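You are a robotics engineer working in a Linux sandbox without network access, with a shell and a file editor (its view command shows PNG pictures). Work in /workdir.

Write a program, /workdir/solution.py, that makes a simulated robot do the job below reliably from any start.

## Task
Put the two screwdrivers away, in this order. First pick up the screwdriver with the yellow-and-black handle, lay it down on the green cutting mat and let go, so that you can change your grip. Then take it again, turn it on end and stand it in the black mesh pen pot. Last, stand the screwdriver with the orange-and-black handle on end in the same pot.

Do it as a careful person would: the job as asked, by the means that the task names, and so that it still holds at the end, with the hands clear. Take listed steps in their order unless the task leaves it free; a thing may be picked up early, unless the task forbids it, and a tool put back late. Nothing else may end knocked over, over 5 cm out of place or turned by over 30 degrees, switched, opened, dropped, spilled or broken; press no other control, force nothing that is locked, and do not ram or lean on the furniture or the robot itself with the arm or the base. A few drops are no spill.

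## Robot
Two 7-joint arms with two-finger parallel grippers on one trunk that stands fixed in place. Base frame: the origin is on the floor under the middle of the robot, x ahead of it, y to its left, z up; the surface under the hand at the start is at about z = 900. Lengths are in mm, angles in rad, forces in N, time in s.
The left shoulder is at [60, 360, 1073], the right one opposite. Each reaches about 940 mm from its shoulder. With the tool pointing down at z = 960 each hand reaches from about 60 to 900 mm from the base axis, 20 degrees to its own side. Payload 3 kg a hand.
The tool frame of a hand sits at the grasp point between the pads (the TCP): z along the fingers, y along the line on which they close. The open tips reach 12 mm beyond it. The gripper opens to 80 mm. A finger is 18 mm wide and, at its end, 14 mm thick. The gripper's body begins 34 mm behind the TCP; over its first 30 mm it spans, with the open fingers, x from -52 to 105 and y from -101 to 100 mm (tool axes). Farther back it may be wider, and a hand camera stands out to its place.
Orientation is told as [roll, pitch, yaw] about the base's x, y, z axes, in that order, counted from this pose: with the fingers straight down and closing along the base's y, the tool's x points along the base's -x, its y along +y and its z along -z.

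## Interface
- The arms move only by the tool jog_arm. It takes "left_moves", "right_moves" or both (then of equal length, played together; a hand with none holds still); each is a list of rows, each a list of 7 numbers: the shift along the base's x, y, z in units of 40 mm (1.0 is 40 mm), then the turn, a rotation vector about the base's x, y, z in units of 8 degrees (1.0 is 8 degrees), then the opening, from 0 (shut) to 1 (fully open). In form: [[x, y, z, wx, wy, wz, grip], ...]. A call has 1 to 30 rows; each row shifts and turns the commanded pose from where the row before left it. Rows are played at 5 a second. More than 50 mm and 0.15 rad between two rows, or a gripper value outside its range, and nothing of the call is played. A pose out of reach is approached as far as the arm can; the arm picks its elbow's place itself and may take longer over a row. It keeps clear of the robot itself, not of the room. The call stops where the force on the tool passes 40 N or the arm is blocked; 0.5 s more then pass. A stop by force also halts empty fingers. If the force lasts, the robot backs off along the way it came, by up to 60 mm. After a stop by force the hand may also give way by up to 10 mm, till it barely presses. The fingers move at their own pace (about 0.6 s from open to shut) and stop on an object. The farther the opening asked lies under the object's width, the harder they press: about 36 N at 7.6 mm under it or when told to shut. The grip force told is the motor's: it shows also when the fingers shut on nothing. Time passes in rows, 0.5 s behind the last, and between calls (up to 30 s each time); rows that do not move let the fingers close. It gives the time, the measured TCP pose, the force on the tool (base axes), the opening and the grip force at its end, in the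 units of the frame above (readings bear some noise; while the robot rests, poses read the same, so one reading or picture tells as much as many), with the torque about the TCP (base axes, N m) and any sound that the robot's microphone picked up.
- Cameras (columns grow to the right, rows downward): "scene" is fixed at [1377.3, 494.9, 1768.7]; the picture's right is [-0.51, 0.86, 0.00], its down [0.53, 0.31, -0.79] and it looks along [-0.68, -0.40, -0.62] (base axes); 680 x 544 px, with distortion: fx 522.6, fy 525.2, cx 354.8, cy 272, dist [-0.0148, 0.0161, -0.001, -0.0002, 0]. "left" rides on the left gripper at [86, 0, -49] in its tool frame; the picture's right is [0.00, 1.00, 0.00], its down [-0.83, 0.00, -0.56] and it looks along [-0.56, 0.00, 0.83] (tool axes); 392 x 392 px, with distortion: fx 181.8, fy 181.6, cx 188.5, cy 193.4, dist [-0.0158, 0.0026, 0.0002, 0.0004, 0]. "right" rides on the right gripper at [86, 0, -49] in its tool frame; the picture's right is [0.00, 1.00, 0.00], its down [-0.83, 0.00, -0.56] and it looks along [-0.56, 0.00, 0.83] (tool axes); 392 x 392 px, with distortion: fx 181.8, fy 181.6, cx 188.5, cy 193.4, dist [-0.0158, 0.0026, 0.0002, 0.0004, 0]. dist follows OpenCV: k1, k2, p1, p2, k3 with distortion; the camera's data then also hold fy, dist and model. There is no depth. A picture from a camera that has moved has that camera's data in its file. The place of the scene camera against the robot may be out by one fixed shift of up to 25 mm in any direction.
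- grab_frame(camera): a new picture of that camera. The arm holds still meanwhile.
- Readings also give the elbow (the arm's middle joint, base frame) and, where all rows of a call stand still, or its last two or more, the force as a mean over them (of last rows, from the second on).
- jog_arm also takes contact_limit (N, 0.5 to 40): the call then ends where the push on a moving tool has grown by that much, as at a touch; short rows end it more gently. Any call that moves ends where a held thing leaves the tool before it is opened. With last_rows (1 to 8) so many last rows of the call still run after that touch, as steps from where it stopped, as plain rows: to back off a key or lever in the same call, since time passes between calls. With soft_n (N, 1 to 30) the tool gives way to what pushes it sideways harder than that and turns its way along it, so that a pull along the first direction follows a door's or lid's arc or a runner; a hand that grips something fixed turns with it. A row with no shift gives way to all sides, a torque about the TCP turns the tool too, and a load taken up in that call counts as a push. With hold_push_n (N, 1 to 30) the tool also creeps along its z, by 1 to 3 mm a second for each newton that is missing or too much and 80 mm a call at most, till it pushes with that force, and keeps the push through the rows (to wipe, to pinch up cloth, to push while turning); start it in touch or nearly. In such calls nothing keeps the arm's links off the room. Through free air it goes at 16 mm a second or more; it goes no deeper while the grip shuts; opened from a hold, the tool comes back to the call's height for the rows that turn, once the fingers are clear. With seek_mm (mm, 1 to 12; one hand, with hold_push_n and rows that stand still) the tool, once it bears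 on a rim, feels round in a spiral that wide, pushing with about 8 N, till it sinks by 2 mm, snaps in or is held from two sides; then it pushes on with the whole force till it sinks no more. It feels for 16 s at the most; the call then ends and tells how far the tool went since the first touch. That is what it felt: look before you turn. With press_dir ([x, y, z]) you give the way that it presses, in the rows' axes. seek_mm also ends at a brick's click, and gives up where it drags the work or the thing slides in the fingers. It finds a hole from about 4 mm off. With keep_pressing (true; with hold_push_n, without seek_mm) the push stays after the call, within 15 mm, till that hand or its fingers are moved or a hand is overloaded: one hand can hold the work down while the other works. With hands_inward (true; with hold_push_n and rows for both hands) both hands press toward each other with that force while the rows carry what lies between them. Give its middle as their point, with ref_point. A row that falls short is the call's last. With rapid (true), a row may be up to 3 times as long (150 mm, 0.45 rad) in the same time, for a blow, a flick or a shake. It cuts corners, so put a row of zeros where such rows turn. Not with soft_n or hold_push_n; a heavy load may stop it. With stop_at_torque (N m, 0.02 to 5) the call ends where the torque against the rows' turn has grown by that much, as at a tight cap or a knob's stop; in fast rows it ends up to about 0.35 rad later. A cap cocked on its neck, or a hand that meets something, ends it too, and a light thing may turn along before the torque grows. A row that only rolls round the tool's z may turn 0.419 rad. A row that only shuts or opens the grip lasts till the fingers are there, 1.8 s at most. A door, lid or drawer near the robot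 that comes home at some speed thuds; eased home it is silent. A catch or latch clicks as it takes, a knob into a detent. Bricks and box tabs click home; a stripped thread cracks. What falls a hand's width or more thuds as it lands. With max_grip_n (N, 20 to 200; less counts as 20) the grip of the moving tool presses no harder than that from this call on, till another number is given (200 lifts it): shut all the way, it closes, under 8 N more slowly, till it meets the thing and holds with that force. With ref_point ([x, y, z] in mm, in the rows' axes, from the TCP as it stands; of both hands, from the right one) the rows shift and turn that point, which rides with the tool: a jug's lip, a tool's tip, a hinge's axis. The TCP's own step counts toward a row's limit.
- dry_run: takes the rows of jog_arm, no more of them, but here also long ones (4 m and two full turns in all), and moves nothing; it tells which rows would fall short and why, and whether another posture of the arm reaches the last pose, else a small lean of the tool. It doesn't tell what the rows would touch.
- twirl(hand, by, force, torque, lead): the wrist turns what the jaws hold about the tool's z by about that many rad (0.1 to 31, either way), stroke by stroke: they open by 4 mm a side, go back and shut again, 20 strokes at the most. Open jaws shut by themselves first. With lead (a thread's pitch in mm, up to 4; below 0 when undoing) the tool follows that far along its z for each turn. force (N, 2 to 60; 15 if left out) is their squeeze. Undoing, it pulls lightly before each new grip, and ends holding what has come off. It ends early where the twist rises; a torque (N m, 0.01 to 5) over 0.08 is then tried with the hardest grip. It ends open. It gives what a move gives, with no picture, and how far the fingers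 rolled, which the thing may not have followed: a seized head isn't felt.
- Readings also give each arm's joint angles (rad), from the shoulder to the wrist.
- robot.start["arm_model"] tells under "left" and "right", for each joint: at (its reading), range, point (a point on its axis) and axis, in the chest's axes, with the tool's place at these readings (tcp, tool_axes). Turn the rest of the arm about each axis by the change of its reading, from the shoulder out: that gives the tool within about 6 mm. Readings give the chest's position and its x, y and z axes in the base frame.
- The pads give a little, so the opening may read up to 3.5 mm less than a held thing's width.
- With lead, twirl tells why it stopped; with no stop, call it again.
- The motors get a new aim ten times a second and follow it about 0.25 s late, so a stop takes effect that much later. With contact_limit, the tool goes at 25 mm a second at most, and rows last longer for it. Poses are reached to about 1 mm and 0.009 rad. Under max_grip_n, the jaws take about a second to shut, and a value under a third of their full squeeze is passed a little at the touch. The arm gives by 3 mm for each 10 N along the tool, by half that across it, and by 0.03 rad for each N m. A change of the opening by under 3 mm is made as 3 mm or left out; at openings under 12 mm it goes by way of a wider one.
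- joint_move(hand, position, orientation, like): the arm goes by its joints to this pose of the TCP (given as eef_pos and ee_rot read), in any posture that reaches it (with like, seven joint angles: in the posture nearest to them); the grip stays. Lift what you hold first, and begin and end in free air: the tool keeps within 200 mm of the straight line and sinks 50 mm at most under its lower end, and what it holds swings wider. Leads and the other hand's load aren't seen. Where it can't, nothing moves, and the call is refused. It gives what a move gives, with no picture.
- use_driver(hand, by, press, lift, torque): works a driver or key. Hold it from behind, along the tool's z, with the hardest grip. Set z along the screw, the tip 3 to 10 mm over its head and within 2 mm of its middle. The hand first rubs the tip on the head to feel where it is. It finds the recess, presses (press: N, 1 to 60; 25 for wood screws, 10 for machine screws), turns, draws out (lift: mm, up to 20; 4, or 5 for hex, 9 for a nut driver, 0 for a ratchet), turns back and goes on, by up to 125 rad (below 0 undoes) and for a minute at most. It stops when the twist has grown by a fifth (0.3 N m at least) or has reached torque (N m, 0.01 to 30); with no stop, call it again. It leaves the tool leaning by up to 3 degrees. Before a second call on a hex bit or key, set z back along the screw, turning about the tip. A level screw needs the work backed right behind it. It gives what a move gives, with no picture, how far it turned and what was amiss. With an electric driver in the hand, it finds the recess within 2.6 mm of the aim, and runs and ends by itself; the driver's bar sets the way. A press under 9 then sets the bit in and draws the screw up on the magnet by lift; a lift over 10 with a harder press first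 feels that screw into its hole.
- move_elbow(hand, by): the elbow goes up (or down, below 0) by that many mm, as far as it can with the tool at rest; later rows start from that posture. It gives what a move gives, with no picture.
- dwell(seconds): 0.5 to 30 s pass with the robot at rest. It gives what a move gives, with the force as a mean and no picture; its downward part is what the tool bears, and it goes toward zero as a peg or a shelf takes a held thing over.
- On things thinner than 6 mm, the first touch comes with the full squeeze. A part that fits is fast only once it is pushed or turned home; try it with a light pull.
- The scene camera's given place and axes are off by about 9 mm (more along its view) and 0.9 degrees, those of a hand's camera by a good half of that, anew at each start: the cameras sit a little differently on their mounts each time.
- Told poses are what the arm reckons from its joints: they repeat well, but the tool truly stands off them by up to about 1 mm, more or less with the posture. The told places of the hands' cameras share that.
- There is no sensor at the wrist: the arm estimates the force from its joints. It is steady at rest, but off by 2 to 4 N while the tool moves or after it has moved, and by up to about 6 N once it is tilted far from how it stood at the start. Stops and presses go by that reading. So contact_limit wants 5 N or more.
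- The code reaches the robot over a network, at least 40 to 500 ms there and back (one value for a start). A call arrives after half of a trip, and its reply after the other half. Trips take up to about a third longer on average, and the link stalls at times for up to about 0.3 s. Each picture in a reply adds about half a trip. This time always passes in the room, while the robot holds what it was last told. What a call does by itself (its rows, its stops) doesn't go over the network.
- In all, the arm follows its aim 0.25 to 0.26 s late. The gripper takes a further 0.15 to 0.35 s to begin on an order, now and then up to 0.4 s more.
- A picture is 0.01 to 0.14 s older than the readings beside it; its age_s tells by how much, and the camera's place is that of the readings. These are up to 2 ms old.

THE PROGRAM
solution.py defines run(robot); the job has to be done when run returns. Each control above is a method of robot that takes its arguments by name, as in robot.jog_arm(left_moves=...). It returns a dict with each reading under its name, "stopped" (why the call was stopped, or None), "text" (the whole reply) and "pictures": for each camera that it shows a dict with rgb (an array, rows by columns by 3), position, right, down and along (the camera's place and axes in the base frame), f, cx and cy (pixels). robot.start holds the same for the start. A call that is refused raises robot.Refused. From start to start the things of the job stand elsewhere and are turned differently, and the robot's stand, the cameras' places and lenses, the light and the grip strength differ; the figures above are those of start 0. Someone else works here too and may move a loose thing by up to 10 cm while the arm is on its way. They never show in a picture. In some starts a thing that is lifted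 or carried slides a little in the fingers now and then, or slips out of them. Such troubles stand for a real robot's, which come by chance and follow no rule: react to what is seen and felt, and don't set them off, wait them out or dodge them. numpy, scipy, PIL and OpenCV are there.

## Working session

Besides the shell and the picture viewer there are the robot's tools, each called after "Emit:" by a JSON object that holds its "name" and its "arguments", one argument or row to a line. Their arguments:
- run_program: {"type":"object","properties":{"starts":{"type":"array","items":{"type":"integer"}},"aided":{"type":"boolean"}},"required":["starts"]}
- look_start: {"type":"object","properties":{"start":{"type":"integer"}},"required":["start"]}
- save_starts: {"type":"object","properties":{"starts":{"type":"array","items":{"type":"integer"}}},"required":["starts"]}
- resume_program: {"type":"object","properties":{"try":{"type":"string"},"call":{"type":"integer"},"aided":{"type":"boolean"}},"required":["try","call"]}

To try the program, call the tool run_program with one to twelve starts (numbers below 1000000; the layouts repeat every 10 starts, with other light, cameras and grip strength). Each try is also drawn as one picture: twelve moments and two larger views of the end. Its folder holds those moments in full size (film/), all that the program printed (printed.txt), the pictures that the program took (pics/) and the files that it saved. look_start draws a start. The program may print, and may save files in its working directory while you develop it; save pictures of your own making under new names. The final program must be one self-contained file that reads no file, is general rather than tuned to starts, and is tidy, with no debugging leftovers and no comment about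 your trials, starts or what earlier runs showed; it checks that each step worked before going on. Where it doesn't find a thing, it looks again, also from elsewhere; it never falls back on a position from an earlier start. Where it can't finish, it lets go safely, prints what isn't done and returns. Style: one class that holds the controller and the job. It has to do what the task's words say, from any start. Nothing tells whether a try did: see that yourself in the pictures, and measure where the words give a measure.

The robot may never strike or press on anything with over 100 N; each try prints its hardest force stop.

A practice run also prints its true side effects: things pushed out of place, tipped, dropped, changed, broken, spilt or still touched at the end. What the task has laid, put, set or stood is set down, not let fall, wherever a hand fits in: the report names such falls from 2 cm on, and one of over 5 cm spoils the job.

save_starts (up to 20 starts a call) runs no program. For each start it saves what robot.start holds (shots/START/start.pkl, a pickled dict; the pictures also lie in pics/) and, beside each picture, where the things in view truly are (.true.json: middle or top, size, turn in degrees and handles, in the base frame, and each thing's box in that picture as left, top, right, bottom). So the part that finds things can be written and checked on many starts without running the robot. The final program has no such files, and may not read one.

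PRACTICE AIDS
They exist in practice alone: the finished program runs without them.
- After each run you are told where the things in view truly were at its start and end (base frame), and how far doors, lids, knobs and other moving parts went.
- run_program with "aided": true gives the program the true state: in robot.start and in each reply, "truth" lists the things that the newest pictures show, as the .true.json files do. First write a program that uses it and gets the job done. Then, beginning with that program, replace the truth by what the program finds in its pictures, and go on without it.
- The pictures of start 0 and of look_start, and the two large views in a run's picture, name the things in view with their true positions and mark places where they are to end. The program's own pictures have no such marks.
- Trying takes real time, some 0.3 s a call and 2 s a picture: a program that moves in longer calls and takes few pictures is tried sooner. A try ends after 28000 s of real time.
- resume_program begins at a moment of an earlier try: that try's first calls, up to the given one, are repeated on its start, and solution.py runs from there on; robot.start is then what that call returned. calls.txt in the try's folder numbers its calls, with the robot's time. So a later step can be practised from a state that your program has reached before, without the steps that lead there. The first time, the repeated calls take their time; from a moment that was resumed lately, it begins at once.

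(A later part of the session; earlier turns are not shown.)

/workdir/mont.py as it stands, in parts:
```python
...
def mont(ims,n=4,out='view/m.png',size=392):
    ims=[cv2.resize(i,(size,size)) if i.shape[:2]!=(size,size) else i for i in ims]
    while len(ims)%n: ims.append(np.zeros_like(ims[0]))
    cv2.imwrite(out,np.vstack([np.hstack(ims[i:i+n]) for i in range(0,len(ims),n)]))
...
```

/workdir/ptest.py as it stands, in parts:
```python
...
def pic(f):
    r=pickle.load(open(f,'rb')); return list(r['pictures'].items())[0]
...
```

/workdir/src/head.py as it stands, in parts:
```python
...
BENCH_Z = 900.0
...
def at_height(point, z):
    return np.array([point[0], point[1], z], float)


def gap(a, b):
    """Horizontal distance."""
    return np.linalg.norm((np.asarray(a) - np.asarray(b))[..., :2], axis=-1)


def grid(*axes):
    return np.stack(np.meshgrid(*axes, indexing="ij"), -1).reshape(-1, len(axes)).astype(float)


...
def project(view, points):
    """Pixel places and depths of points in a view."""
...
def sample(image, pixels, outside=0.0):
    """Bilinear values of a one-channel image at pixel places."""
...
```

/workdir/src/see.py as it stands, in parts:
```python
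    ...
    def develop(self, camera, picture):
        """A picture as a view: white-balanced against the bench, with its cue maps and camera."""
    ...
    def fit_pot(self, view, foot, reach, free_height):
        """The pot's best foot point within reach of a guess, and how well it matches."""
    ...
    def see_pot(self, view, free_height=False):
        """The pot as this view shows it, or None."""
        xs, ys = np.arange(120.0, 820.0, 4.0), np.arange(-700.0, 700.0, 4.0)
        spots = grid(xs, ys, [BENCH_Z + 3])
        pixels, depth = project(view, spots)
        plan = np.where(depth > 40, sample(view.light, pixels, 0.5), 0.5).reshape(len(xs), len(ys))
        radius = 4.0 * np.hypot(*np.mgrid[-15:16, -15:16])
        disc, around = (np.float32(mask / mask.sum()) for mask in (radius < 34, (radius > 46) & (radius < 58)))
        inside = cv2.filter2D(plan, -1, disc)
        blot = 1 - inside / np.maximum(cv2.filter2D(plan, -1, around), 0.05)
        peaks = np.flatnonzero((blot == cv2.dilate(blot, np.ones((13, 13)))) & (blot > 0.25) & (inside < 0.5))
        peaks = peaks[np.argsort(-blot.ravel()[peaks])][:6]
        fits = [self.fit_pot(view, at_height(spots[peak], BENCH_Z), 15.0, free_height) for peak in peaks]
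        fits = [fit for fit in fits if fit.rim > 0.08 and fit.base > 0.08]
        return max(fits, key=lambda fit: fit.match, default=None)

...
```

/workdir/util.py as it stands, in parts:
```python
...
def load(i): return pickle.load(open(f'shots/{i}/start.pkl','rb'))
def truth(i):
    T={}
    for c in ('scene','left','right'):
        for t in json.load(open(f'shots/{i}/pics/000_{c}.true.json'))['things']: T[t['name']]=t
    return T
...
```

```bash
cd /workdir; cat base.py; cat exp4.py; cat ptest.py; cat mont.py; cat util.py; cat kin.py; ls runs runs/005_start5
```

```text
import numpy as np, cv2, pickle
from scipy.spatial.transform import Rotation as Rot
DOWN=np.diag([-1.,1.,-1.]); UP=np.array([0,0,1.])
def unit(v): v=np.asarray(v,float); return v/np.linalg.norm(v)
def flat(a): return np.array([np.cos(a),np.sin(a),0.])
def frame(x,z):
    z=unit(z); y=unit(np.cross(z,x)); return np.column_stack([np.cross(y,z),y,z])
class Base:
    def __init__(s,robot):
        s.robot=robot; s.st=dict(robot.start); s.grip={h:min(1,robot.start[h+'_width']/80) for h in('left','right')}; s.n=0; s.log=[]
    def upd(s,r):
        s.st.update(r); return r
    def pose(s,h):
        return np.array(s.st[h+'_eef_pos'],float), Rot.from_euler('xyz',s.st[h+'_ee_rot']).as_matrix()@DOWN
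    def rows(s,h,p,R,step=35.,turn=0.12):
        p0,R0=s.pose(h); R=R0 if R is None else R
        d=np.asarray(p,float)-p0; w=Rot.from_matrix(R@R0.T).as_rotvec()
        n=int(max(1,np.ceil(np.linalg.norm(d)/step),np.ceil(np.linalg.norm(w)/turn)))
        return [[*map(float,d/n/40),*map(float,w/n/np.radians(8)),s.grip[h]]]*n
    def move(s,h,p,R=None,step=35.,turn=0.12,**kw):
        rows=s.rows(h,p,R,step,turn)
        for i in range(0,len(rows),30):
            r=s.upd(s.robot.jog_arm(**{h+'_moves':rows[i:i+30]},**kw))
            if r['stopped']: print('  STOP',r['stopped']); break
        p1,R1=s.pose(h)
        print(h,'t',r['time_s'],'at',p1,'err',np.round(p1-p,1),'' if R is None else np.round(Rot.from_matrix(R1@R.T).magnitude(),3),'F',r[h+'_ft_force'],r[h+'_ft_torque'],'w',r[h+'_width'],'q',r[h+'_joint angles'],list(r['pictures']))
        return r
    def setgrip(s,h,g,n=1,**kw):
        s.grip[h]=g; r=s.upd(s.robot.jog_arm(**{h+'_moves':[[0,0,0,0,0,0,g]]*n},**kw))
        print(h,'grip',g,r[h+'_width'],r[h+'_grasp_force'],r[h+'_ft_force'],r['stopped']); return r
    def look(s,c,tag=''):
        r=s.upd(s.robot.grab_frame(camera=c)); s.n+=1
        pickle.dump(r,open(f'v{s.n:02d}_{c}_{tag}.pkl','wb')); return r
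    def things(s,r): return {t['name']:t for t in (r['truth']['things'] if isinstance(r['truth'],dict) and 'things' in r['truth'] else r['truth'])}
    def campose(s,eye,target,xdir):
        """tool pose so that the camera at eye looks at target; picture's up along xdir"""
        a=unit(np.asarray(target,float)-eye); C=frame(xdir,a)
        T=frame([0.83,0,0.56],[-0.56,0,0.83]); R=C@T.T
        return np.asarray(eye,float)-R@np.array([86,0,-49.]),R
def run(robot):
    b=Base(robot); mv=lambda h,pr:b.move(h,*pr,step=45,turn=0.14)
    T={}
    for h,s in (('left',1),('right',-1)):
        mv(h,b.campose(np.array([470,s*300,1330.]),[470,s*300,900],[-1,0,0])); T.update(b.things(b.look(h,'survey')))
    park={h:b.pose(h) for h in ('left','right')}
    pot=np.array(T['pen pot']['centre']); pot[2]=900
    for h,s,n in (('left',1,'flat screwdriver'),('right',-1,'cross screwdriver')):
        for az in (s*105,s*180,-s*105):
            mv(h,b.campose(pot+[0,0,300],pot,flat(np.radians(az))))
            if abs(az)!=180: b.look(h,'pot')
        u=flat(np.radians(-s*105)); pt=np.radians(12)
        mv(h,(pot-u*200+[0,0,210],frame(UP,u*np.cos(pt)-UP*np.sin(pt)))); b.look(h,'obs')
        c=np.array(T[n]['centre'])
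        mv(h,b.campose(c+[0,0,290],c,[-1,0,0])); b.look(h,'top')
        if s>0:
            m=np.array(T['cutting mat']['centre'])+[-240,280,0]
            mv(h,b.campose(m+[0,0,290],m,[-1,0,0])); b.look(h,'mat')
        mv(h,park[h])
import glob,pickle,time,sys
exec(open('src/head.py').read()+"class P:\n"+open('src/see.py').read())
from util import truth,load
def pic(f):
    r=pickle.load(open(f,'rb')); return list(r['pictures'].items())[0]
if __name__=='__main__':
  for st in (1,2,3,5,6,7):
    p=P(); p.mount={c:np.zeros(6) for c in ('left','right','scene')}; T=truth(st); pot=at_height(T['pen pot']['centre'],900)
    for h in ('left','right'):
        vs=[];fs=[];s=''
        for f in sorted(glob.glob(f'runs/005_start{st}/v*_{h}_*.pkl')):
            v=p.develop(*pic(f)); t=time.time(); r=p.see_pot(v,True); tag=f.split('_')[-1][:-4]
            if r is None: s+=f' {tag}:-'; continue
            s+=f' {tag}:{r.rim:.2f}/{r.base:.2f}'+('' if gap(r.foot,pot)<25 else '!!')
            if tag in('pot','obs'): vs.append(v); fs.append(r.foot)
        m,foot,res=p.solve_mount(vs,fs); p.mount[h]=m
        print(st,h,np.round(m[:3],1),np.round(np.degrees(m[3:]),2),'pot err',np.round(foot-pot,1)[:2],'res %.1f'%res,s)
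        s=''
        for f in sorted(glob.glob(f'runs/005_start{st}/v*_{h}_*.pkl')):
            v=p.develop(*pic(f)); tag=f.split('_')[-1][:-4]
            for n,tn in (('yellow','flat screwdriver'),('orange','cross screwdriver')):
                r=p.see_lying(n,v); t=T[tn]; d=level(np.radians(t['yaw'])); b=np.array(t['centre'])-d*t['size'][0]/2
                if r is not None: e=r.butt+r.way*60-b-d*60; s+=f" {tag}.{n[0]}:{e@d:.1f},{e@np.cross(UP,d):.1f},{np.degrees(wrap(azimuth(r.way)-azimuth(d))):.0f}d m{r.match:.2f}/{r.black:.2f}"
        print('    ',s)
import pickle,glob,cv2,numpy as np,sys
def mont(ims,n=4,out='view/m.png',size=392):
    ims=[cv2.resize(i,(size,size)) if i.shape[:2]!=(size,size) else i for i in ims]
    while len(ims)%n: ims.append(np.zeros_like(ims[0]))
    cv2.imwrite(out,np.vstack([np.hstack(ims[i:i+n]) for i in range(0,len(ims),n)]))
if __name__=='__main__':
    ims=[]
    for f in sorted(glob.glob(sys.argv[1]+'/v*.pkl')):
        r=pickle.load(open(f,'rb'))
        for c,p in r['pictures'].items():
            im=p['rgb'][...,::-1].copy(); cv2.putText(im,f.split('/')[-1][:-4],(5,18),0,.6,(0,0,255),2); ims.append(im)
    mont(ims,size=330)
import numpy as np, cv2, pickle, json
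def project(p, P):
    P=np.asarray(P,float); d=P-np.asarray(p['position'])
    z=d@np.asarray(p['along']); x=d@np.asarray(p['right'])/z; y=d@np.asarray(p['down'])/z
    k1,k2,p1,p2,k3=p['dist']; r2=x*x+y*y; g=1+k1*r2+k2*r2*r2+k3*r2**3
    xd=x*g+2*p1*x*y+p2*(r2+2*x*x); yd=y*g+p1*(r2+2*y*y)+2*p2*x*y
    return np.stack([p['f']*xd+p['cx'],p['fy']*yd+p['cy']],-1),z
def ortho(p,x0,x1,y0,y1,z,res=1.0):
    xs=np.arange(x1,x0,-res); ys=np.arange(y1,y0,-res)
    X,Y=np.meshgrid(xs,ys,indexing='ij')
    uv,d=project(p,np.stack([X,Y,np.full_like(X,z)],-1))
    uv[d<=0]=-10
    return cv2.remap(p['rgb'],uv[...,0].astype('f4'),uv[...,1].astype('f4'),cv2.INTER_CUBIC)
def load(i): return pickle.load(open(f'shots/{i}/start.pkl','rb'))
def truth(i):
    T={}
    for c in ('scene','left','right'):
        for t in json.load(open(f'shots/{i}/pics/000_{c}.true.json'))['things']: T[t['name']]=t
    return T
def loadpic(path):
    p=json.load(open(path.replace('.png','.json'))); p={k:(np.array(v) if isinstance(v,list) else v) for k,v in p.items()}
    p['rgb']=cv2.imread(path)[...,::-1].copy(); return p
import numpy as np, pickle
from scipy.spatial.transform import Rotation as Rot
from base import *
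class Arm:
    def __init__(s,start,h):
        m=start['arm_model'][h]; s.at=np.array(m['at']); s.lo,s.hi=np.array(m['range']).T
        s.pt=np.array(m['point'])+start['chest position']; s.ax=np.array(m['axis']); s.ax/=np.linalg.norm(s.ax,axis=1)[:,None]
        s.tcp=np.array(m['tcp'])+start['chest position']; s.R=np.array(m['tool_axes']).T
    def fk(s,q):
        R=np.eye(3); t=np.zeros(3); P=[];A=[]
        for i in range(7):
            P.append(R@s.pt[i]+t); A.append(R@s.ax[i])
            Q=cv2.Rodrigues(s.ax[i]*(q[i]-s.at[i]))[0]; t=t+R@(s.pt[i]-Q@s.pt[i]); R=R@Q
        return R@s.tcp+t,R@s.R,np.array(P),np.array(A)
    def ik(s,q,p,R,it=60):
        q=np.array(q,float)
        for k in range(it):
            p1,R1,P,A=s.fk(q); e=np.r_[(p-p1)/300,cv2.Rodrigues(R@R1.T)[0].ravel()]
            J=np.vstack([np.cross(A,p1-P).T/300,A.T]); Ji=J.T@np.linalg.inv(J@J.T+1e-4*np.eye(6))
            push=np.exp(-(q-s.lo)/.3)-np.exp(-(s.hi-q)/.3)
            dq=Ji@e+(np.eye(7)-Ji@J)@push*(0.3 if k<it-8 else 0)
            q=np.clip(q+dq*min(1,.3/(np.abs(dq).max()+1e-9)),s.lo,s.hi)
        return q,np.linalg.norm(e),np.minimum(q-s.lo,s.hi-q)
if __name__=='__main__':
    st=pickle.load(open('shots/0/start.pkl','rb')); a=Arm(st,'left')
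    for q in ([-0.848,-0.618,1.693,2.44,-0.281,-0.394,0.916],[0.023,-0.086,0.103,2.632,0.026,0.593,1.504]): print(a.fk(q)[0])
    for up in (1,-1):
      for pitch in (10,30):
        print('camera up' if up>0 else 'camera down','pitch',pitch)
        for pot in ((350,130),(350,0),(350,-130),(490,130),(490,0),(490,-130)):
            s=''
            for az in range(0,-181,-20):
                z=flat(np.radians(az))*np.cos(np.radians(pitch))-UP*np.sin(np.radians(pitch)); R=frame(UP*up,z)
                best=(-1,0)
                for q7 in (-3,-1,1):
                  for q5 in (-1.2,1.2):
                    q,e,m=a.ik([.3,0,.2,2.3,q5,.5,q7],np.array([*pot,1035.]),R,40)
                    if e<.005: best=max(best,(m.min(),m.argmin()+1))
                s+=f' {az}:{best[0]:.2f}/{best[1]}'
            print(pot,s)
runs:
002_start0
003_start0
004_start4
005_start1
005_start2
005_start3
005_start5
005_start6
005_start7

runs/005_start5:
calls.txt
film
film.png
pics
printed.txt
solution.py
v01_left_survey.pkl
v02_right_survey.pkl
v03_left_pot.pkl
v04_left_pot.pkl
v05_left_obs.pkl
v06_left_top.pkl
v07_left_mat.pkl
v08_right_pot.pkl
v09_right_pot.pkl
v10_right_obs.pkl
v11_right_top.pkl
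```

```bash
cd /workdir; nproc; cat > dbg2.py <<'E'
from ptest import *
from mont import mont
p=P(); p.mount={c:np.zeros(6) for c in ('left','right','scene')}
ims=[]
for st,f in ((5,'v04_left_pot'),(5,'v08_right_pot'),(5,'v09_right_pot'),(6,'v04_left_pot'),(6,'v08_right_pot'),(1,'v10_right_obs')):
    pot=at_height(truth(st)['pen pot']['centre'],900)
    v=p.develop(*pic(f'runs/005_start{st}/{f}.pkl'))
    r=p.fit_pot(v,pot,15,True); print(st,f,np.round(r.foot-pot,1),r.rim,r.base)
    xs, ys = np.arange(120.0, 820.0, 4.0), np.arange(-700.0, 700.0, 4.0)
    spots = grid(xs, ys, [BENCH_Z + 3])
    pixels, depth = project(v, spots)
    plan = np.where(depth > 40, sample(v.light, pixels, 0.5), 0.5).reshape(len(xs), len(ys))
    radius = 4.0 * np.hypot(*np.mgrid[-15:16, -15:16])
    disc, around = (np.float32(mask / mask.sum()) for mask in (radius < 34, (radius > 46) & (radius < 58)))
    inside = cv2.filter2D(plan, -1, disc)
    blot = 1 - inside / np.maximum(cv2.filter2D(plan, -1, around), 0.05)
    peaks = np.flatnonzero((blot == cv2.dilate(blot, np.ones((13, 13)))) & (blot > 0.25) & (inside < 0.5))
    peaks = peaks[np.argsort(-blot.ravel()[peaks])]
    print([(np.round(spots[k]-pot)[:2].tolist(),round(float(blot.ravel()[k]),2),round(float(inside.ravel()[k]),2)) for k in peaks[:9]])
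    k=gap(spots,pot).argmin(); print('at pot',blot.ravel()[k],inside.ravel()[k])
    ims.append(np.uint8(np.clip(v.rgb[...,::-1]*200,0,255)))
mont(ims,3)
E
python3 dbg2.py
```

```text
2
5 v04_left_pot [-4.5 -1.2  5.2] 0.31603885 0.27086893
[([-255.0, 217.0], 0.8, 0.1), ([-255.0, -83.0], 0.77, 0.1), ([-255.0, -231.0], 0.74, 0.17), ([-123.0, 181.0], 0.73, 0.28), ([-255.0, 81.0], 0.72, 0.1), ([329.0, 85.0], 0.69, 0.15), ([-15.0, 1.0], 0.68, 0.19), ([-355.0, -87.0], 0.62, 0.12), ([181.0, 105.0], 0.61, 0.18)]
at pot 0.66952026 0.17417186
5 v08_right_pot [ 2.1 -1.   8. ] 0.37577805 0.27078536
[([341.0, 85.0], 0.78, 0.11), ([-247.0, 213.0], 0.78, 0.11), ([-247.0, -83.0], 0.77, 0.1), ([-111.0, 189.0], 0.73, 0.27), ([-247.0, -235.0], 0.72, 0.18), ([-247.0, 141.0], 0.7, 0.1), ([-247.0, 73.0], 0.7, 0.1), ([-7.0, -3.0], 0.67, 0.19), ([197.0, 109.0], 0.61, 0.17)]
at pot 0.65086854 0.1870515
5 v09_right_pot [-2.3 -1.9  7.5] 0.40090665 0.29748607
[([-255.0, -83.0], 0.8, 0.09), ([-255.0, 213.0], 0.77, 0.1), ([-119.0, -191.0], 0.75, 0.21), ([225.0, 353.0], 0.73, 0.1), ([189.0, -119.0], 0.73, 0.15), ([-255.0, 113.0], 0.72, 0.1), ([-255.0, 17.0], 0.71, 0.09), ([-11.0, -3.0], 0.68, 0.18), ([-111.0, -291.0], 0.61, 0.28)]
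at pot 0.6640325 0.17533222
6 v04_left_pot [-1.9  0.8  8.7] 0.4094838 0.3024427
[([-118.0, 34.0], 0.86, 0.04), ([186.0, 102.0], 0.79, 0.18), ([-198.0, -234.0], 0.78, 0.09), ([-194.0, -122.0], 0.72, 0.09), ([-218.0, 210.0], 0.71, 0.11), ([-114.0, 202.0], 0.67, 0.2), ([-262.0, 202.0], 0.66, 0.11), ([6.0, -2.0], 0.65, 0.18), ([-318.0, -94.0], 0.65, 0.11)]
at pot 0.6403066 0.18987072
6 v08_right_pot [0.6 0.2 8. ] 0.4198576 0.2872774
[([-114.0, 34.0], 0.87, 0.04), ([194.0, 98.0], 0.8, 0.16), ([-194.0, -234.0], 0.78, 0.09), ([-190.0, -122.0], 0.72, 0.09), ([-214.0, 210.0], 0.71, 0.13), ([-110.0, 190.0], 0.67, 0.2), ([-6.0, -2.0], 0.65, 0.19), ([-262.0, 198.0], 0.65, 0.12), ([-318.0, -94.0], 0.64, 0.11)]
at pot 0.6498115 0.19297849
1 v10_right_obs [-3.9  2.6  1.4] 0.3466011 0.28368446
[([-93.0, -33.0], 0.74, 0.07), ([-153.0, 231.0], 0.73, 0.12), ([183.0, -9.0], 0.72, 0.26), ([-25.0, 211.0], 0.7, 0.23), ([-153.0, -229.0], 0.69, 0.1), ([-153.0, 111.0], 0.68, 0.1), ([-1.0, -5.0], 0.67, 0.2), ([135.0, 151.0], 0.64, 0.32), ([-245.0, 83.0], 0.6, 0.12)]
at pot 0.6612694 0.19943434
```

View /workdir/view/m.png

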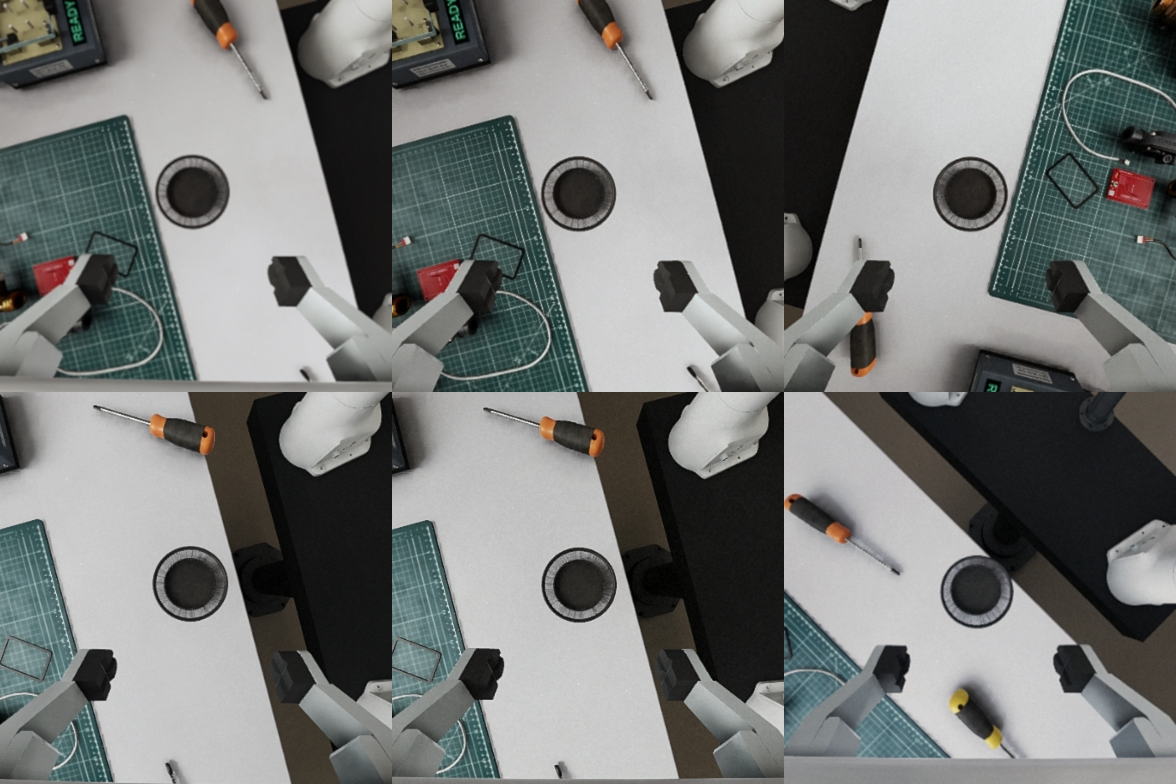

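```bash
cd /workdir; python3 - <<'E'
s=open('src/see.py').read()
old=s[s.index("        inside = cv2.filter2D(plan, -1, disc)"):s.index("        fits = [self.fit_pot(view, at_height(spots[peak]")]
new='''        inside = cv2.filter2D(plan, -1, disc)
        blot = cv2.filter2D(np.log(plan + 0.05), -1, around) - np.log(inside + 0.05)
        peaks = np.flatnonzero((blot == cv2.dilate(blot, np.ones((13, 13)))) & (blot > 0.2) & (inside < 0.5))
        peaks = peaks[np.argsort(-blot.ravel()[peaks])][:12]
'''
open('src/see.py','w').write(s.replace(old,new))
E
time python3 ptest.py
python3 - <<'E'
from ptest import *
from mont import mont
ims=[]
for st in (1,3,6):
    for f in sorted(glob.glob(f'runs/005_start{st}/v*_left_mat.pkl'))+sorted(glob.glob(f'runs/005_start{st}/v*_left_survey.pkl')):
        ims.append(pic(f)[1]['rgb'][...,::-1].copy())
    ims.append(load(st)['pictures']['left']['rgb'][...,::-1].copy())
mont(ims,3,size=440)
E
```

```text
1 left [ 1.7  2.5 -4.7] [-0.38  0.24 -0.11] pot err [-0.2 -1.5] res 0.7  survey:0.12/0.37 pot:0.31/0.28 pot:0.31/0.27 obs:0.16/0.32 top:- mat:-
      survey.y:-4.7,3.0,-0d m0.73/0.87 pot.y:-4.7,1.5,-0d m0.73/0.89 pot.y:-6.1,1.9,-3d m0.69/0.91 pot.o:-7.0,2.8,-0d m0.80/0.90 obs.y:-25.4,6.0,175d m0.54/0.97 obs.o:-13.0,1.5,-2d m0.76/0.78 top.y:-3.9,1.8,-1d m0.79/0.91 mat.y:-3.3,2.0,-3d m0.79/0.93
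1 right [-4.3 -0.3  1.5] [ 0.01 -0.14  0.  ] pot err [-0.7 -1.2] res 0.2  survey:- pot:0.34/0.29 pot:0.34/0.29 obs:0.35/0.28 top:0.34/0.28
      survey.o:-4.4,1.4,-1d m0.64/0.81 pot.y:-6.0,7.3,-7d m0.55/0.95 pot.o:-2.0,1.5,1d m0.77/0.88 pot.y:-3.9,2.3,-0d m0.75/0.88 pot.o:-2.5,1.0,1d m0.78/0.88 obs.y:-3.9,2.2,-0d m0.75/0.88 obs.o:-2.1,1.1,1d m0.78/0.89 top.y:-3.9,2.4,0d m0.75/0.88 top.o:-2.3,0.8,1d m0.78/0.88
2 left [-0.9 -1.3 -4.4] [ 0.01  0.17 -0.12] pot err [ 0.8 -0.1] res 0.8  survey:0.27/0.41 pot:0.39/0.29 pot:0.37/0.29 obs:0.33/0.34 top:0.32/0.32 mat:-
      survey.y:-1.2,-0.4,1d m0.75/0.85 pot.y:-2.5,-1.9,-2d m0.78/0.91 pot.y:-2.7,-2.3,-1d m0.77/0.72 obs.y:-16.0,-0.9,180d m0.65/0.78 obs.o:22.7,31.0,-90d m0.59/0.90 top.y:-1.7,-0.2,0d m0.79/0.90
2 right [ 2.2 -0.1 -3.3] [-0.07  0.13 -0.05] pot err [ 0.2 -0.5] res 0.5  survey:0.19/0.42 pot:0.31/0.38 pot:0.41/0.31 obs:0.33/0.35 top:-
      survey.o:-2.1,-0.7,-1d m0.61/0.83 pot.y:-79.5,20.2,-38d m0.41/0.76 pot.o:33.9,30.7,-93d m0.86/0.84 pot.y:-0.6,-2.9,-3d m0.77/0.91 obs.y:-0.8,-3.6,-6d m0.72/0.87 top.o:-2.5,0.2,-0d m0.69/0.88
3 left [ 4.8 -0.1 -4. ] [ 0.17  0.31 -0.08] pot err [ 0.7 -1.1] res 0.8  survey:0.32/0.39 pot:0.46/0.33 pot:0.41/0.32 obs:0.37/0.36 top:- mat:-
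      survey.y:-0.7,1.1,1d m0.75/0.83 pot.o:-1.8,-0.0,-1d m0.70/0.85 obs.o:-4.9,2.1,2d m0.67/0.66 top.y:-1.1,0.5,-0d m0.75/0.85 mat.y:-4.1,2.9,-0d m0.72/0.82 mat.o:-708.0,-107.9,177d m0.40/0.67
3 right [-4.8 -2.7  0.6] [ 0.17 -0.26  0.06] pot err [ 0.7 -0.1] res 0.8  survey:0.36/0.40 pot:0.33/0.31 pot:0.41/0.31 obs:0.40/0.37 top:-
      survey.o:-3.4,0.4,-1d m0.66/0.83 pot.y:653.6,506.5,128d m0.45/0.87 pot.o:-5.1,-2.9,-1d m0.65/0.81 obs.y:-0.5,2.8,5d m0.73/0.75 top.o:-3.7,0.8,-1d m0.71/0.87
5 left [-2.1  1.2  4. ] [-0.   -0.17  0.06] pot err [-1.5 -0.6] res 0.6  survey:- pot:0.23/0.31 pot:0.31/0.27 obs:0.24/0.29 top:- mat:-
      survey.y:-3.7,-1.0,1d m0.73/0.84 pot.o:453.3,-541.4,31d m0.46/0.87 pot.o:-4.0,2.4,-3d m0.84/0.96 obs.o:-19.3,4.0,175d m0.75/0.86 top.y:-2.5,-1.3,-1d m0.79/0.88 mat.y:-6.7,2.0,3d m0.91/0.96 mat.o:371.6,-542.3,-52d m0.83/0.72
5 right [ 1.7 -0.7  6.9] [-0.03  0.17 -0.06] pot err [-0.4 -0.7] res 0.5  survey:0.31/0.45 pot:0.37/0.27 pot:0.40/0.30 obs:0.38/0.34 top:0.11/0.18
      survey.o:-438.9,-202.1,9d m0.79/0.91 pot.o:-4.5,-0.0,-4d m0.86/0.98 pot.o:-21.1,-1.7,171d m0.44/0.96 obs.y:-1.7,-3.5,-1d m0.72/0.64 top.o:-4.0,0.9,-1d m0.72/0.88
6 left [-1.9  1.3  7.1] [ 0.05 -0.22  0.09] pot err [1.  1.3] res 0.6  survey:- pot:0.30/0.34 pot:0.41/0.30 obs:0.26/0.34 top:- mat:-
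      survey.y:-3.5,-0.4,-2d m0.71/0.85 pot.y:-2.1,5.0,-3d m0.86/0.95 pot.o:-5.9,1.6,1d m0.65/0.85 obs.o:625.3,-172.8,121d m0.53/0.91 top.y:-3.6,1.5,-1d m0.77/0.89 mat.y:-4.9,1.5,1d m0.75/0.88
6 right [0.9 0.6 7. ] [ 0.    0.05 -0.01] pot err [-0.4  1.2] res 0.5  survey:0.33/0.41 pot:0.42/0.29 pot:0.43/0.31 obs:0.31/0.35 top:-
      survey.o:-4.0,0.5,0d m0.68/0.84 pot.o:-6.3,2.8,1d m0.65/0.85 pot.o:-48.1,-34.3,96d m0.50/0.97 obs.y:2.1,-2.7,-1d m0.76/0.77 obs.o:-6.6,-0.8,4d m0.63/0.94 top.o:-4.1,0.9,-1d m0.73/0.87
7 left [1.3 1.  1.6] [-0.03  0.04 -0.  ] pot err [2.4 0.6] res 0.4  survey:0.10/0.33 pot:0.36/0.28 pot:0.35/0.28 obs:0.35/0.28 top:0.14/0.16 mat:-
      survey.y:-1.8,1.6,-2d m0.73/0.91 pot.y:0.4,-2.1,-3d m0.75/0.90 pot.y:-0.0,-2.3,-3d m0.75/0.91 obs.y:0.4,-2.3,-3d m0.75/0.91 top.y:-1.1,0.2,-1d m0.80/0.92 mat.o:-446.9,-705.4,-127d m0.43/0.70
7 right [ 2.2 -1.1  2.9] [-0.19  0.19 -0.07] pot err [0.5 0.4] res 0.5  survey:0.32/0.40 pot:0.39/0.27 pot:0.39/0.29 obs:0.35/0.32 top:-
      survey.y:-6.6,3.1,-1d m0.73/0.85 survey.o:-3.1,-0.3,-0d m0.67/0.85 pot.y:-39.3,30.7,-113d m0.60/0.97 pot.y:-4.0,0.1,-2d m0.76/0.91 obs.y:-2.1,2.4,1d m0.70/0.84 top.o:-3.4,-0.6,0d m0.72/0.90
real	0m25.135s
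user	0m27.757s
sys	0m1.583s
```

View /workdir/view/m.png

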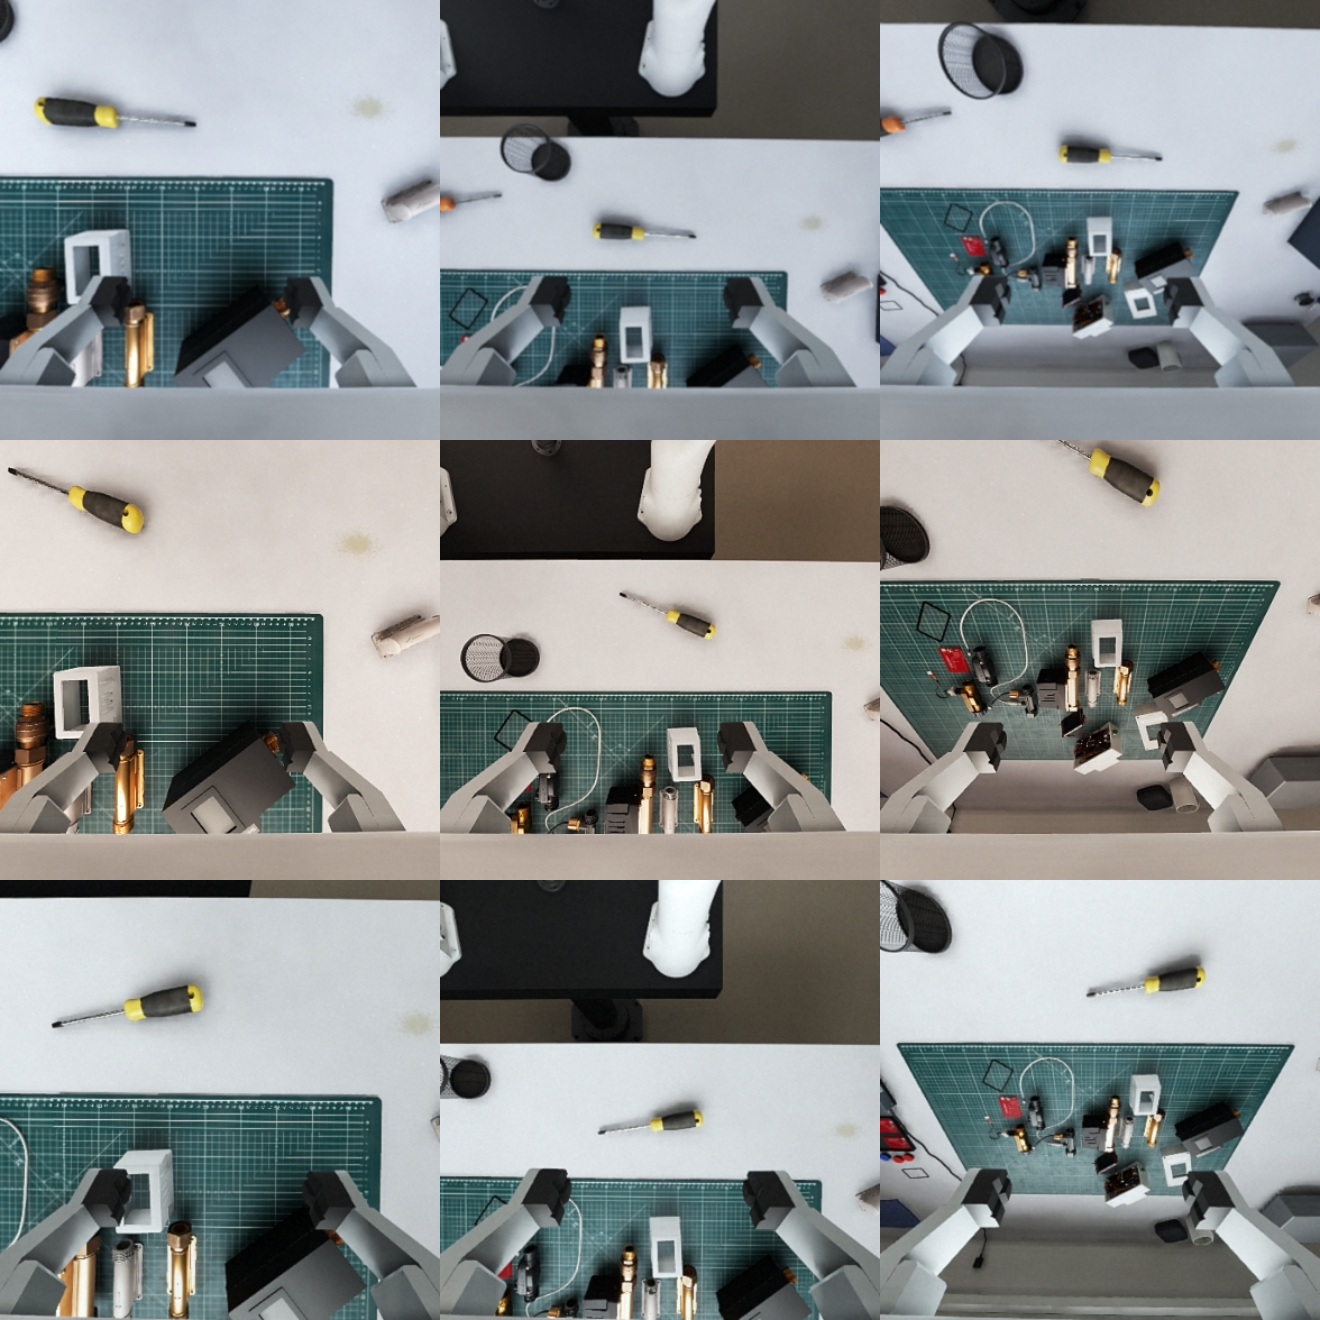

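```bash
cd /workdir; python3 mont.py runs/004_start4; cat runs/004_start4/solution.py | sed -n '36,200p'; cut -c1-220 runs/004_start4/printed.txt | head -60
```

```text
        """tool pose so that the camera at eye looks at target; picture's up along xdir"""
        a=unit(np.asarray(target,float)-eye); C=frame(xdir,a)
        T=frame([0.83,0,0.56],[-0.56,0,0.83]); R=C@T.T
        return np.asarray(eye,float)-R@np.array([86,0,-49.]),R
def show(b,names=('flat screwdriver','cross screwdriver','pen pot'),cam='scene'):
    r=b.upd(b.robot.grab_frame(camera=cam)); T=b.things(r); s=''
    for n in names:
        t=T.get(n)
        if t: s+=f"  {n[:4]} {t['centre']} yaw {t['yaw']} tilt {t['tilt']} {t['foot_top_z']} {t.get('handles','')}"
    if s: print(s)
    return T
def pick(b,h,name,al,back):
    while True:
        T=show(b,(name,)); t=T[name]; d=flat(np.radians(t['yaw'])); L=t['size'][0]
        butt=np.array(t['centre'])-d*L/2; g=butt+d*back; R=frame(d,-UP*np.cos(al)-d*np.sin(al))
        b.move(h,g+[0,0,70],R); b.look(h,'hover'); b.move(h,g,R,step=20); b.look(h,'down'); b.robot.dwell(seconds=1)
        if np.linalg.norm(np.array(show(b,(name,))[name]['centre'])-t['centre'])<3: break
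        b.move(h,g+[0,0,70],R)
    b.setgrip(h,0); b.look(h,'shut'); show(b,(name,))
    p,R=b.pose(h); bT=R.T@(butt-p); dT=R.T@d
    b.move(h,g+[0,0,200],R,step=25); show(b,(name,))
    return bT,dT
def stand(b,h,name,bT,dT,az,side,th,off):
    pot=np.array(show(b,())['pen pot']['centre']); pot[2]=900
    u=flat(az); s=flat(side); d=UP*np.cos(th)+s*np.sin(th)
    R=frame(u,d)@frame([0,0,1],dT).T
    at=lambda t:t-R@bT
    b.move(h,at(pot+[0,0,130])-u*80,R)
    pot=np.array(show(b)['pen pot']['centre']); pot[2]=900; foot=pot+s*off+[0,0,3]
    b.move(h,at(foot+[0,0,115]),R); b.look(h,'above')
    b.move(h,at(foot+[0,0,50]),R,step=5,contact_limit=6); show(b); b.look(h,'in')
    r=b.move(h,at(foot-[0,0,8]),R,step=3,contact_limit=6); show(b); b.look(h,'floor')
    print('foot',b.pose(h)[0]+b.pose(h)[1]@bT-pot)
    b.setgrip(h,0.2); show(b); b.setgrip(h,0.45); show(b); b.look(h,'open')
    b.move(h,b.pose(h)[0]-R[:,2]*90,R,step=15); show(b); b.look(h,'out')
    b.robot.dwell(seconds=20); show(b); b.setgrip(h,1)
def run(robot):
    b=Base(robot)
    home={h:b.pose(h) for h in('left','right')}
    b.move('right',home['right'][0]+[-50,-200,0])
    bT,dT=pick(b,'left','flat screwdriver',np.radians(12),128)
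    stand(b,'left','flat screwdriver',bT,dT,np.radians(-120),np.radians(120),np.radians(7),13)
    b.move('left',b.pose('left')[0]+[0,50,150]); b.move('left',*home['left'])
    bT,dT=pick(b,'right','cross screwdriver',np.radians(12),128)
    stand(b,'right','cross screwdriver',bT,dT,np.radians(120),np.radians(-60),np.radians(2),18)
right t 1.9 at [ 489.8 -398.1 1254.7] err [ 0.   0.1 -0.7]  F [1.2, 0.3, -2.0] [-0.07, 0.18, 0.02] w 80.1 q [0.058, -0.393, -0.117, 2.005, -0.044, 1.527, -0.049] []
  flat [433.0, 226.0, 915.0] yaw 83.0 tilt 0 [900.0, 931.0] [[426.0, 166.0, 915.0]]
left t 6.1 at [435.9 247.3 985.6] err [0.3 0.5 0.6] 0.004 F [0.5, 0.6, -0.4] [-0.08, 0.02, 0.13] w 80.1 q [0.464, -0.367, -0.243, 2.702, 0.168, 0.778, -1.578] []
left t 8.0 at [435.4 246.9 914.8] err [-0.2  0.1 -0.2] 0.004 F [1.4, 0.8, -0.4] [-0.16, 0.15, 0.12] w 80.1 q [0.52, -0.188, -0.279, 2.752, 0.29, 0.562, -1.691] []
  flat [433.0, 226.0, 915.0] yaw 83.0 tilt 0 [900.0, 931.0] [[426.0, 166.0, 915.0]]
left grip 0 5.1 40.7 [1.7, 0.2, -0.5] None
  flat [433.0, 226.0, 915.0] yaw 83.0 tilt 0 [900.0, 931.0] [[426.0, 166.0, 915.0]]
left t 15.6 at [ 435.4  246.2 1114.9] err [-0.2 -0.6 -0.1] 0.003 F [-0.1, 0.8, -1.4] [-0.2, 0.02, -0.02] w 5.1 q [0.435, -0.536, -0.204, 2.491, 0.117, 1.155, -1.478] []
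  flat [433.0, 225.0, 1115.0] yaw 83.0 tilt 0 [1099.0, 1131.0] [[426.0, 166.0, 1115.0]]
left t 21.8 at [ 387.2  -31.6 1157.5] err [-0.   0.9  0.3] 0.007 F [1.8, 0.7, -1.5] [-0.13, 0.15, 0.1] w 5.1 q [0.478, -0.117, -0.005, 2.313, 1.431, 1.511, 0.848] []
  flat [390.0, -33.0, 1136.0] yaw 117.0 tilt 94 [1027.0, 1245.0] [[393.0, -40.0, 1076.0]]  cros [403.0, -346.0, 915.0] yaw 65.0 tilt 0 [900.0, 931.0] [[379.0, -397.0, 915.0]]  pen  [355.0, -115.0, 949.0] yaw 101.0 tilt 0
left t 23.6 at [ 340.9  -91.1 1145.5] err [ 0.2 -0.6  0.3] 0.007 F [1.7, 0.9, -0.2] [-0.04, 0.03, 0.09] w 5.1 q [0.562, -0.122, 0.098, 2.346, 1.546, 1.365, 0.822] []
left t 27.5 at [ 340.5  -90.5 1079.5] err [-0.2 -0.  -0.7] 0.005 F [0.8, 1.3, -1.2] [-0.14, 0.01, 0.27] w 5.1 q [0.559, -0.01, 0.103, 2.377, 1.569, 1.354, 0.684] []
  flat [343.0, -92.0, 1059.0] yaw 121.0 tilt 93 [950.0, 1167.0] [[346.0, -99.0, 999.0]]  cros [403.0, -346.0, 915.0] yaw 65.0 tilt 0 [900.0, 931.0] [[379.0, -397.0, 915.0]]  pen  [355.0, -115.0, 949.0] yaw 101.0 tilt 0 [
  STOP stopped in row 19 (left hand): the force on the tool changed by as much as was asked; the commanded pose now lies on the row's line, as far along as the tool got
left t 32.7 at [ 341.   -90.9 1031.7] err [ 0.3 -0.4  9.5] 0.005 F [1.9, 1.0, -0.4] [-0.34, 0.17, 0.16] w 5.1 q [0.555, 0.094, 0.106, 2.379, 1.592, 1.354, 0.574] []
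  flat [344.0, -93.0, 1010.0] yaw 118.0 tilt 94 [902.0, 1119.0] [[346.0, -100.0, 951.0]]  cros [403.0, -346.0, 915.0] yaw 65.0 tilt 0 [900.0, 931.0] [[379.0, -397.0, 915.0]]  pen  [355.0, -115.0, 949.0] yaw 101.0 tilt 0 
foot [-6.77178802 10.53343004  4.48916858]
left grip 0.2 16.2 0.2 [1.9, 0.9, -1.3] None
  flat [345.0, -92.0, 1010.0] yaw 111.0 tilt 94 [901.0, 1119.0] [[347.0, -99.0, 951.0]]  cros [403.0, -346.0, 915.0] yaw 65.0 tilt 0 [900.0, 931.0] [[379.0, -397.0, 915.0]]  pen  [355.0, -115.0, 949.0] yaw 101.0 tilt 0 [
left grip 0.45 36.3 0.0 [1.8, 0.9, -1.2] None
  flat [345.0, -92.0, 1010.0] yaw 111.0 tilt 94 [901.0, 1119.0] [[347.0, -99.0, 951.0]]  cros [403.0, -346.0, 915.0] yaw 65.0 tilt 0 [900.0, 931.0] [[379.0, -397.0, 915.0]]  pen  [355.0, -115.0, 949.0] yaw 101.0 tilt 0 [
left t 39.4 at [ 384.4  -13.  1045.4] err [0.2 0.1 0.1] 0.004 F [1.4, 1.4, 0.2] [-0.22, -0.07, 0.0] w 36.3 q [0.438, 0.051, 0.007, 2.391, 1.422, 1.492, 0.595] []
  flat [345.0, -92.0, 1010.0] yaw 111.0 tilt 94 [901.0, 1119.0] [[347.0, -99.0, 951.0]]  cros [403.0, -346.0, 915.0] yaw 65.0 tilt 0 [900.0, 931.0] [[379.0, -397.0, 915.0]]  pen  [355.0, -115.0, 949.0] yaw 101.0 tilt 0 [
  flat [345.0, -92.0, 1010.0] yaw 111.0 tilt 94 [901.0, 1119.0] [[347.0, -99.0, 951.0]]  cros [403.0, -346.0, 915.0] yaw 65.0 tilt 0 [900.0, 931.0] [[379.0, -397.0, 915.0]]  pen  [355.0, -115.0, 949.0] yaw 101.0 tilt 0 [
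left grip 1 79.5 0.1 [1.7, 1.5, 0.1] None
left t 64.8 at [ 384.    37.1 1194.5] err [-0.4  0.4 -0.6]  F [1.8, 0.3, -1.5] [-0.37, 0.07, -0.07] w 79.5 q [0.37, -0.255, -0.052, 2.363, 1.326, 1.641, 0.906] []
left t 68.4 at [ 555.7  161.6 1303.9] err [1.5 0.3 0.2] 0.016 F [0.2, 1.0, -0.7] [-0.08, -0.08, 0.18] w 79.5 q [0.372, -0.021, 0.005, 1.489, 0.005, 1.689, 0.372] []
  cros [403.0, -346.0, 915.0] yaw 65.0 tilt 0 [900.0, 931.0] [[379.0, -397.0, 915.0]]
right t 73.0 at [ 413.8 -323.4  984.6] err [-0.2 -1.  -0.4] 0.003 F [0.4, 1.4, 1.4] [-0.19, -0.09, -0.17] w 80.1 q [-0.391, -0.473, 0.576, 2.71, 0.093, 0.951, 2.066] []
right t 74.9 at [ 413.8 -322.2  915.2] err [-0.2  0.2  0.2] 0.005 F [-0.4, 0.2, 0.8] [0.15, -0.1, -0.02] w 80.1 q [-0.658, -0.353, 0.89, 2.772, 0.148, 0.728, 2.07] []
  cros [403.0, -346.0, 915.0] yaw 65.0 tilt 0 [900.0, 931.0] [[379.0, -397.0, 915.0]]
right grip 0 5.1 40.8 [-0.4, 0.2, 0.3] None
  cros [403.0, -346.0, 915.0] yaw 65.0 tilt 5 [898.0, 933.0] [[379.0, -397.0, 915.0]]
right t 82.2 at [ 412.8 -322.3 1115.6] err [-1.2  0.1  0.6] 0.002 F [0.2, 2.5, -1.8] [-0.25, 0.01, -0.04] w 5.1 q [-0.609, -0.737, 0.667, 2.48, 0.234, 1.36, 1.85] []
  cros [402.0, -346.0, 1115.0] yaw 65.0 tilt 5 [1098.0, 1133.0] [[378.0, -397.0, 1115.0]]
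right t 86.9 at [ 398.2 -187.8 1158.2] err [1.1 0.7 0.2] 0.006 F [0.0, 1.7, 0.0] [0.02, 0.05, -0.19] w 5.1 q [-0.243, -0.209, 0.161, 2.367, 1.075, 1.97, 0.813] []
  flat [345.0, -92.0, 1010.0] yaw 111.0 tilt 94 [901.0, 1119.0] [[347.0, -99.0, 951.0]]  cros [398.0, -187.0, 1132.0] yaw -61.0 tilt 92 [1030.0, 1235.0] [[397.0, -185.0, 1076.0]]  pen  [355.0, -115.0, 949.0] yaw 101.0 ti
right t 88.5 at [ 365.6 -134.7 1146.1] err [-0.5  0.1  0.1] 0.007 F [1.7, 1.8, 0.2] [0.07, 0.02, -0.04] w 5.1 q [-0.178, -0.307, 0.229, 2.494, 1.183, 1.873, 0.819] []
  STOP stopped in row 12 (right hand): the force on the tool changed by as much as was asked; the commanded pose now lies on the row's line, as far along as the tool got
right t 92.0 at [ 365.5 -134.7 1100.4] err [-0.6  0.1 19.4] 0.007 F [0.2, 1.3, 0.0] [0.08, 0.2, -0.09] w 5.4 q [-0.171, -0.227, 0.241, 2.529, 1.161, 1.805, 0.721] []
  flat [345.0, -93.0, 1010.0] yaw 111.0 tilt 94 [901.0, 1119.0] [[347.0, -100.0, 951.0]]  cros [366.0, -134.0, 1074.0] yaw -84.0 tilt 91 [972.0, 1177.0] [[365.0, -132.0, 1018.0]]  pen  [355.0, -115.0, 949.0] yaw 101.0 ti
  STOP stopped in row 25 (right hand): the force on the tool changed by as much as was asked; the commanded pose now lies on the row's line, as far along as the tool got
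right t 98.4 at [ 366.4 -134.5 1031.9] err [0.3 0.3 8.9] 0.003 F [1.1, 3.3, 2.2] [-0.01, 0.1, 0.12] w 5.4 q [-0.159, -0.066, 0.255, 2.548, 1.131, 1.696, 0.586] []
  flat [345.0, -93.0, 1010.0] yaw 111.0 tilt 94 [901.0, 1119.0] [[347.0, -100.0, 951.0]]  cros [367.0, -134.0, 1006.0] yaw -61.0 tilt 91 [903.0, 1108.0] [[366.0, -132.0, 949.0]]  pen  [355.0, -115.0, 949.0] yaw 101.0 til
foot [  9.00733735 -15.44292067   3.85175364]
right grip 0.2 16.2 0.1 [0.0, 3.7, 1.4] None
  flat [345.0, -93.0, 1010.0] yaw 111.0 tilt 94 [901.0, 1119.0] [[347.0, -100.0, 951.0]]  cros [367.0, -134.0, 1006.0] yaw -52.0 tilt 91 [903.0, 1108.0] [[366.0, -132.0, 949.0]]  pen  [355.0, -115.0, 949.0] yaw 101.0 til
right grip 0.45 36.3 0.0 [-0.5, 3.8, 1.9] None
  flat [345.0, -93.0, 1010.0] yaw 111.0 tilt 94 [901.0, 1119.0] [[347.0, -100.0, 951.0]]  cros [367.0, -134.0, 1006.0] yaw -52.0 tilt 91 [903.0, 1108.0] [[366.0, -132.0, 949.0]]  pen  [355.0, -115.0, 949.0] yaw 101.0 til
right t 104.9 at [ 409.5 -211.6 1047.4] err [0.4 0.  0. ] 0.003 F [1.0, 3.2, 1.9] [-0.09, 0.05, 0.06] w 36.3 q [-0.253, 0.017, 0.15, 2.396, 0.967, 1.826, 0.59] []
  flat [345.0, -93.0, 1010.0] yaw 111.0 tilt 94 [901.0, 1119.0] [[347.0, -100.0, 951.0]]  cros [367.0, -134.0, 1006.0] yaw -52.0 tilt 91 [903.0, 1108.0] [[366.0, -132.0, 949.0]]  pen  [355.0, -115.0, 949.0] yaw 101.0 til
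  flat [345.0, -93.0, 1010.0] yaw 111.0 tilt 94 [901.0, 1119.0] [[347.0, -100.0, 951.0]]  cros [367.0, -134.0, 1006.0] yaw -52.0 tilt 91 [903.0, 1108.0] [[366.0, -132.0, 949.0]]  pen  [355.0, -115.0, 949.0] yaw 101.0 til
right grip 1 79.5 0.1 [1.0, 3.9, 1.9] None
```

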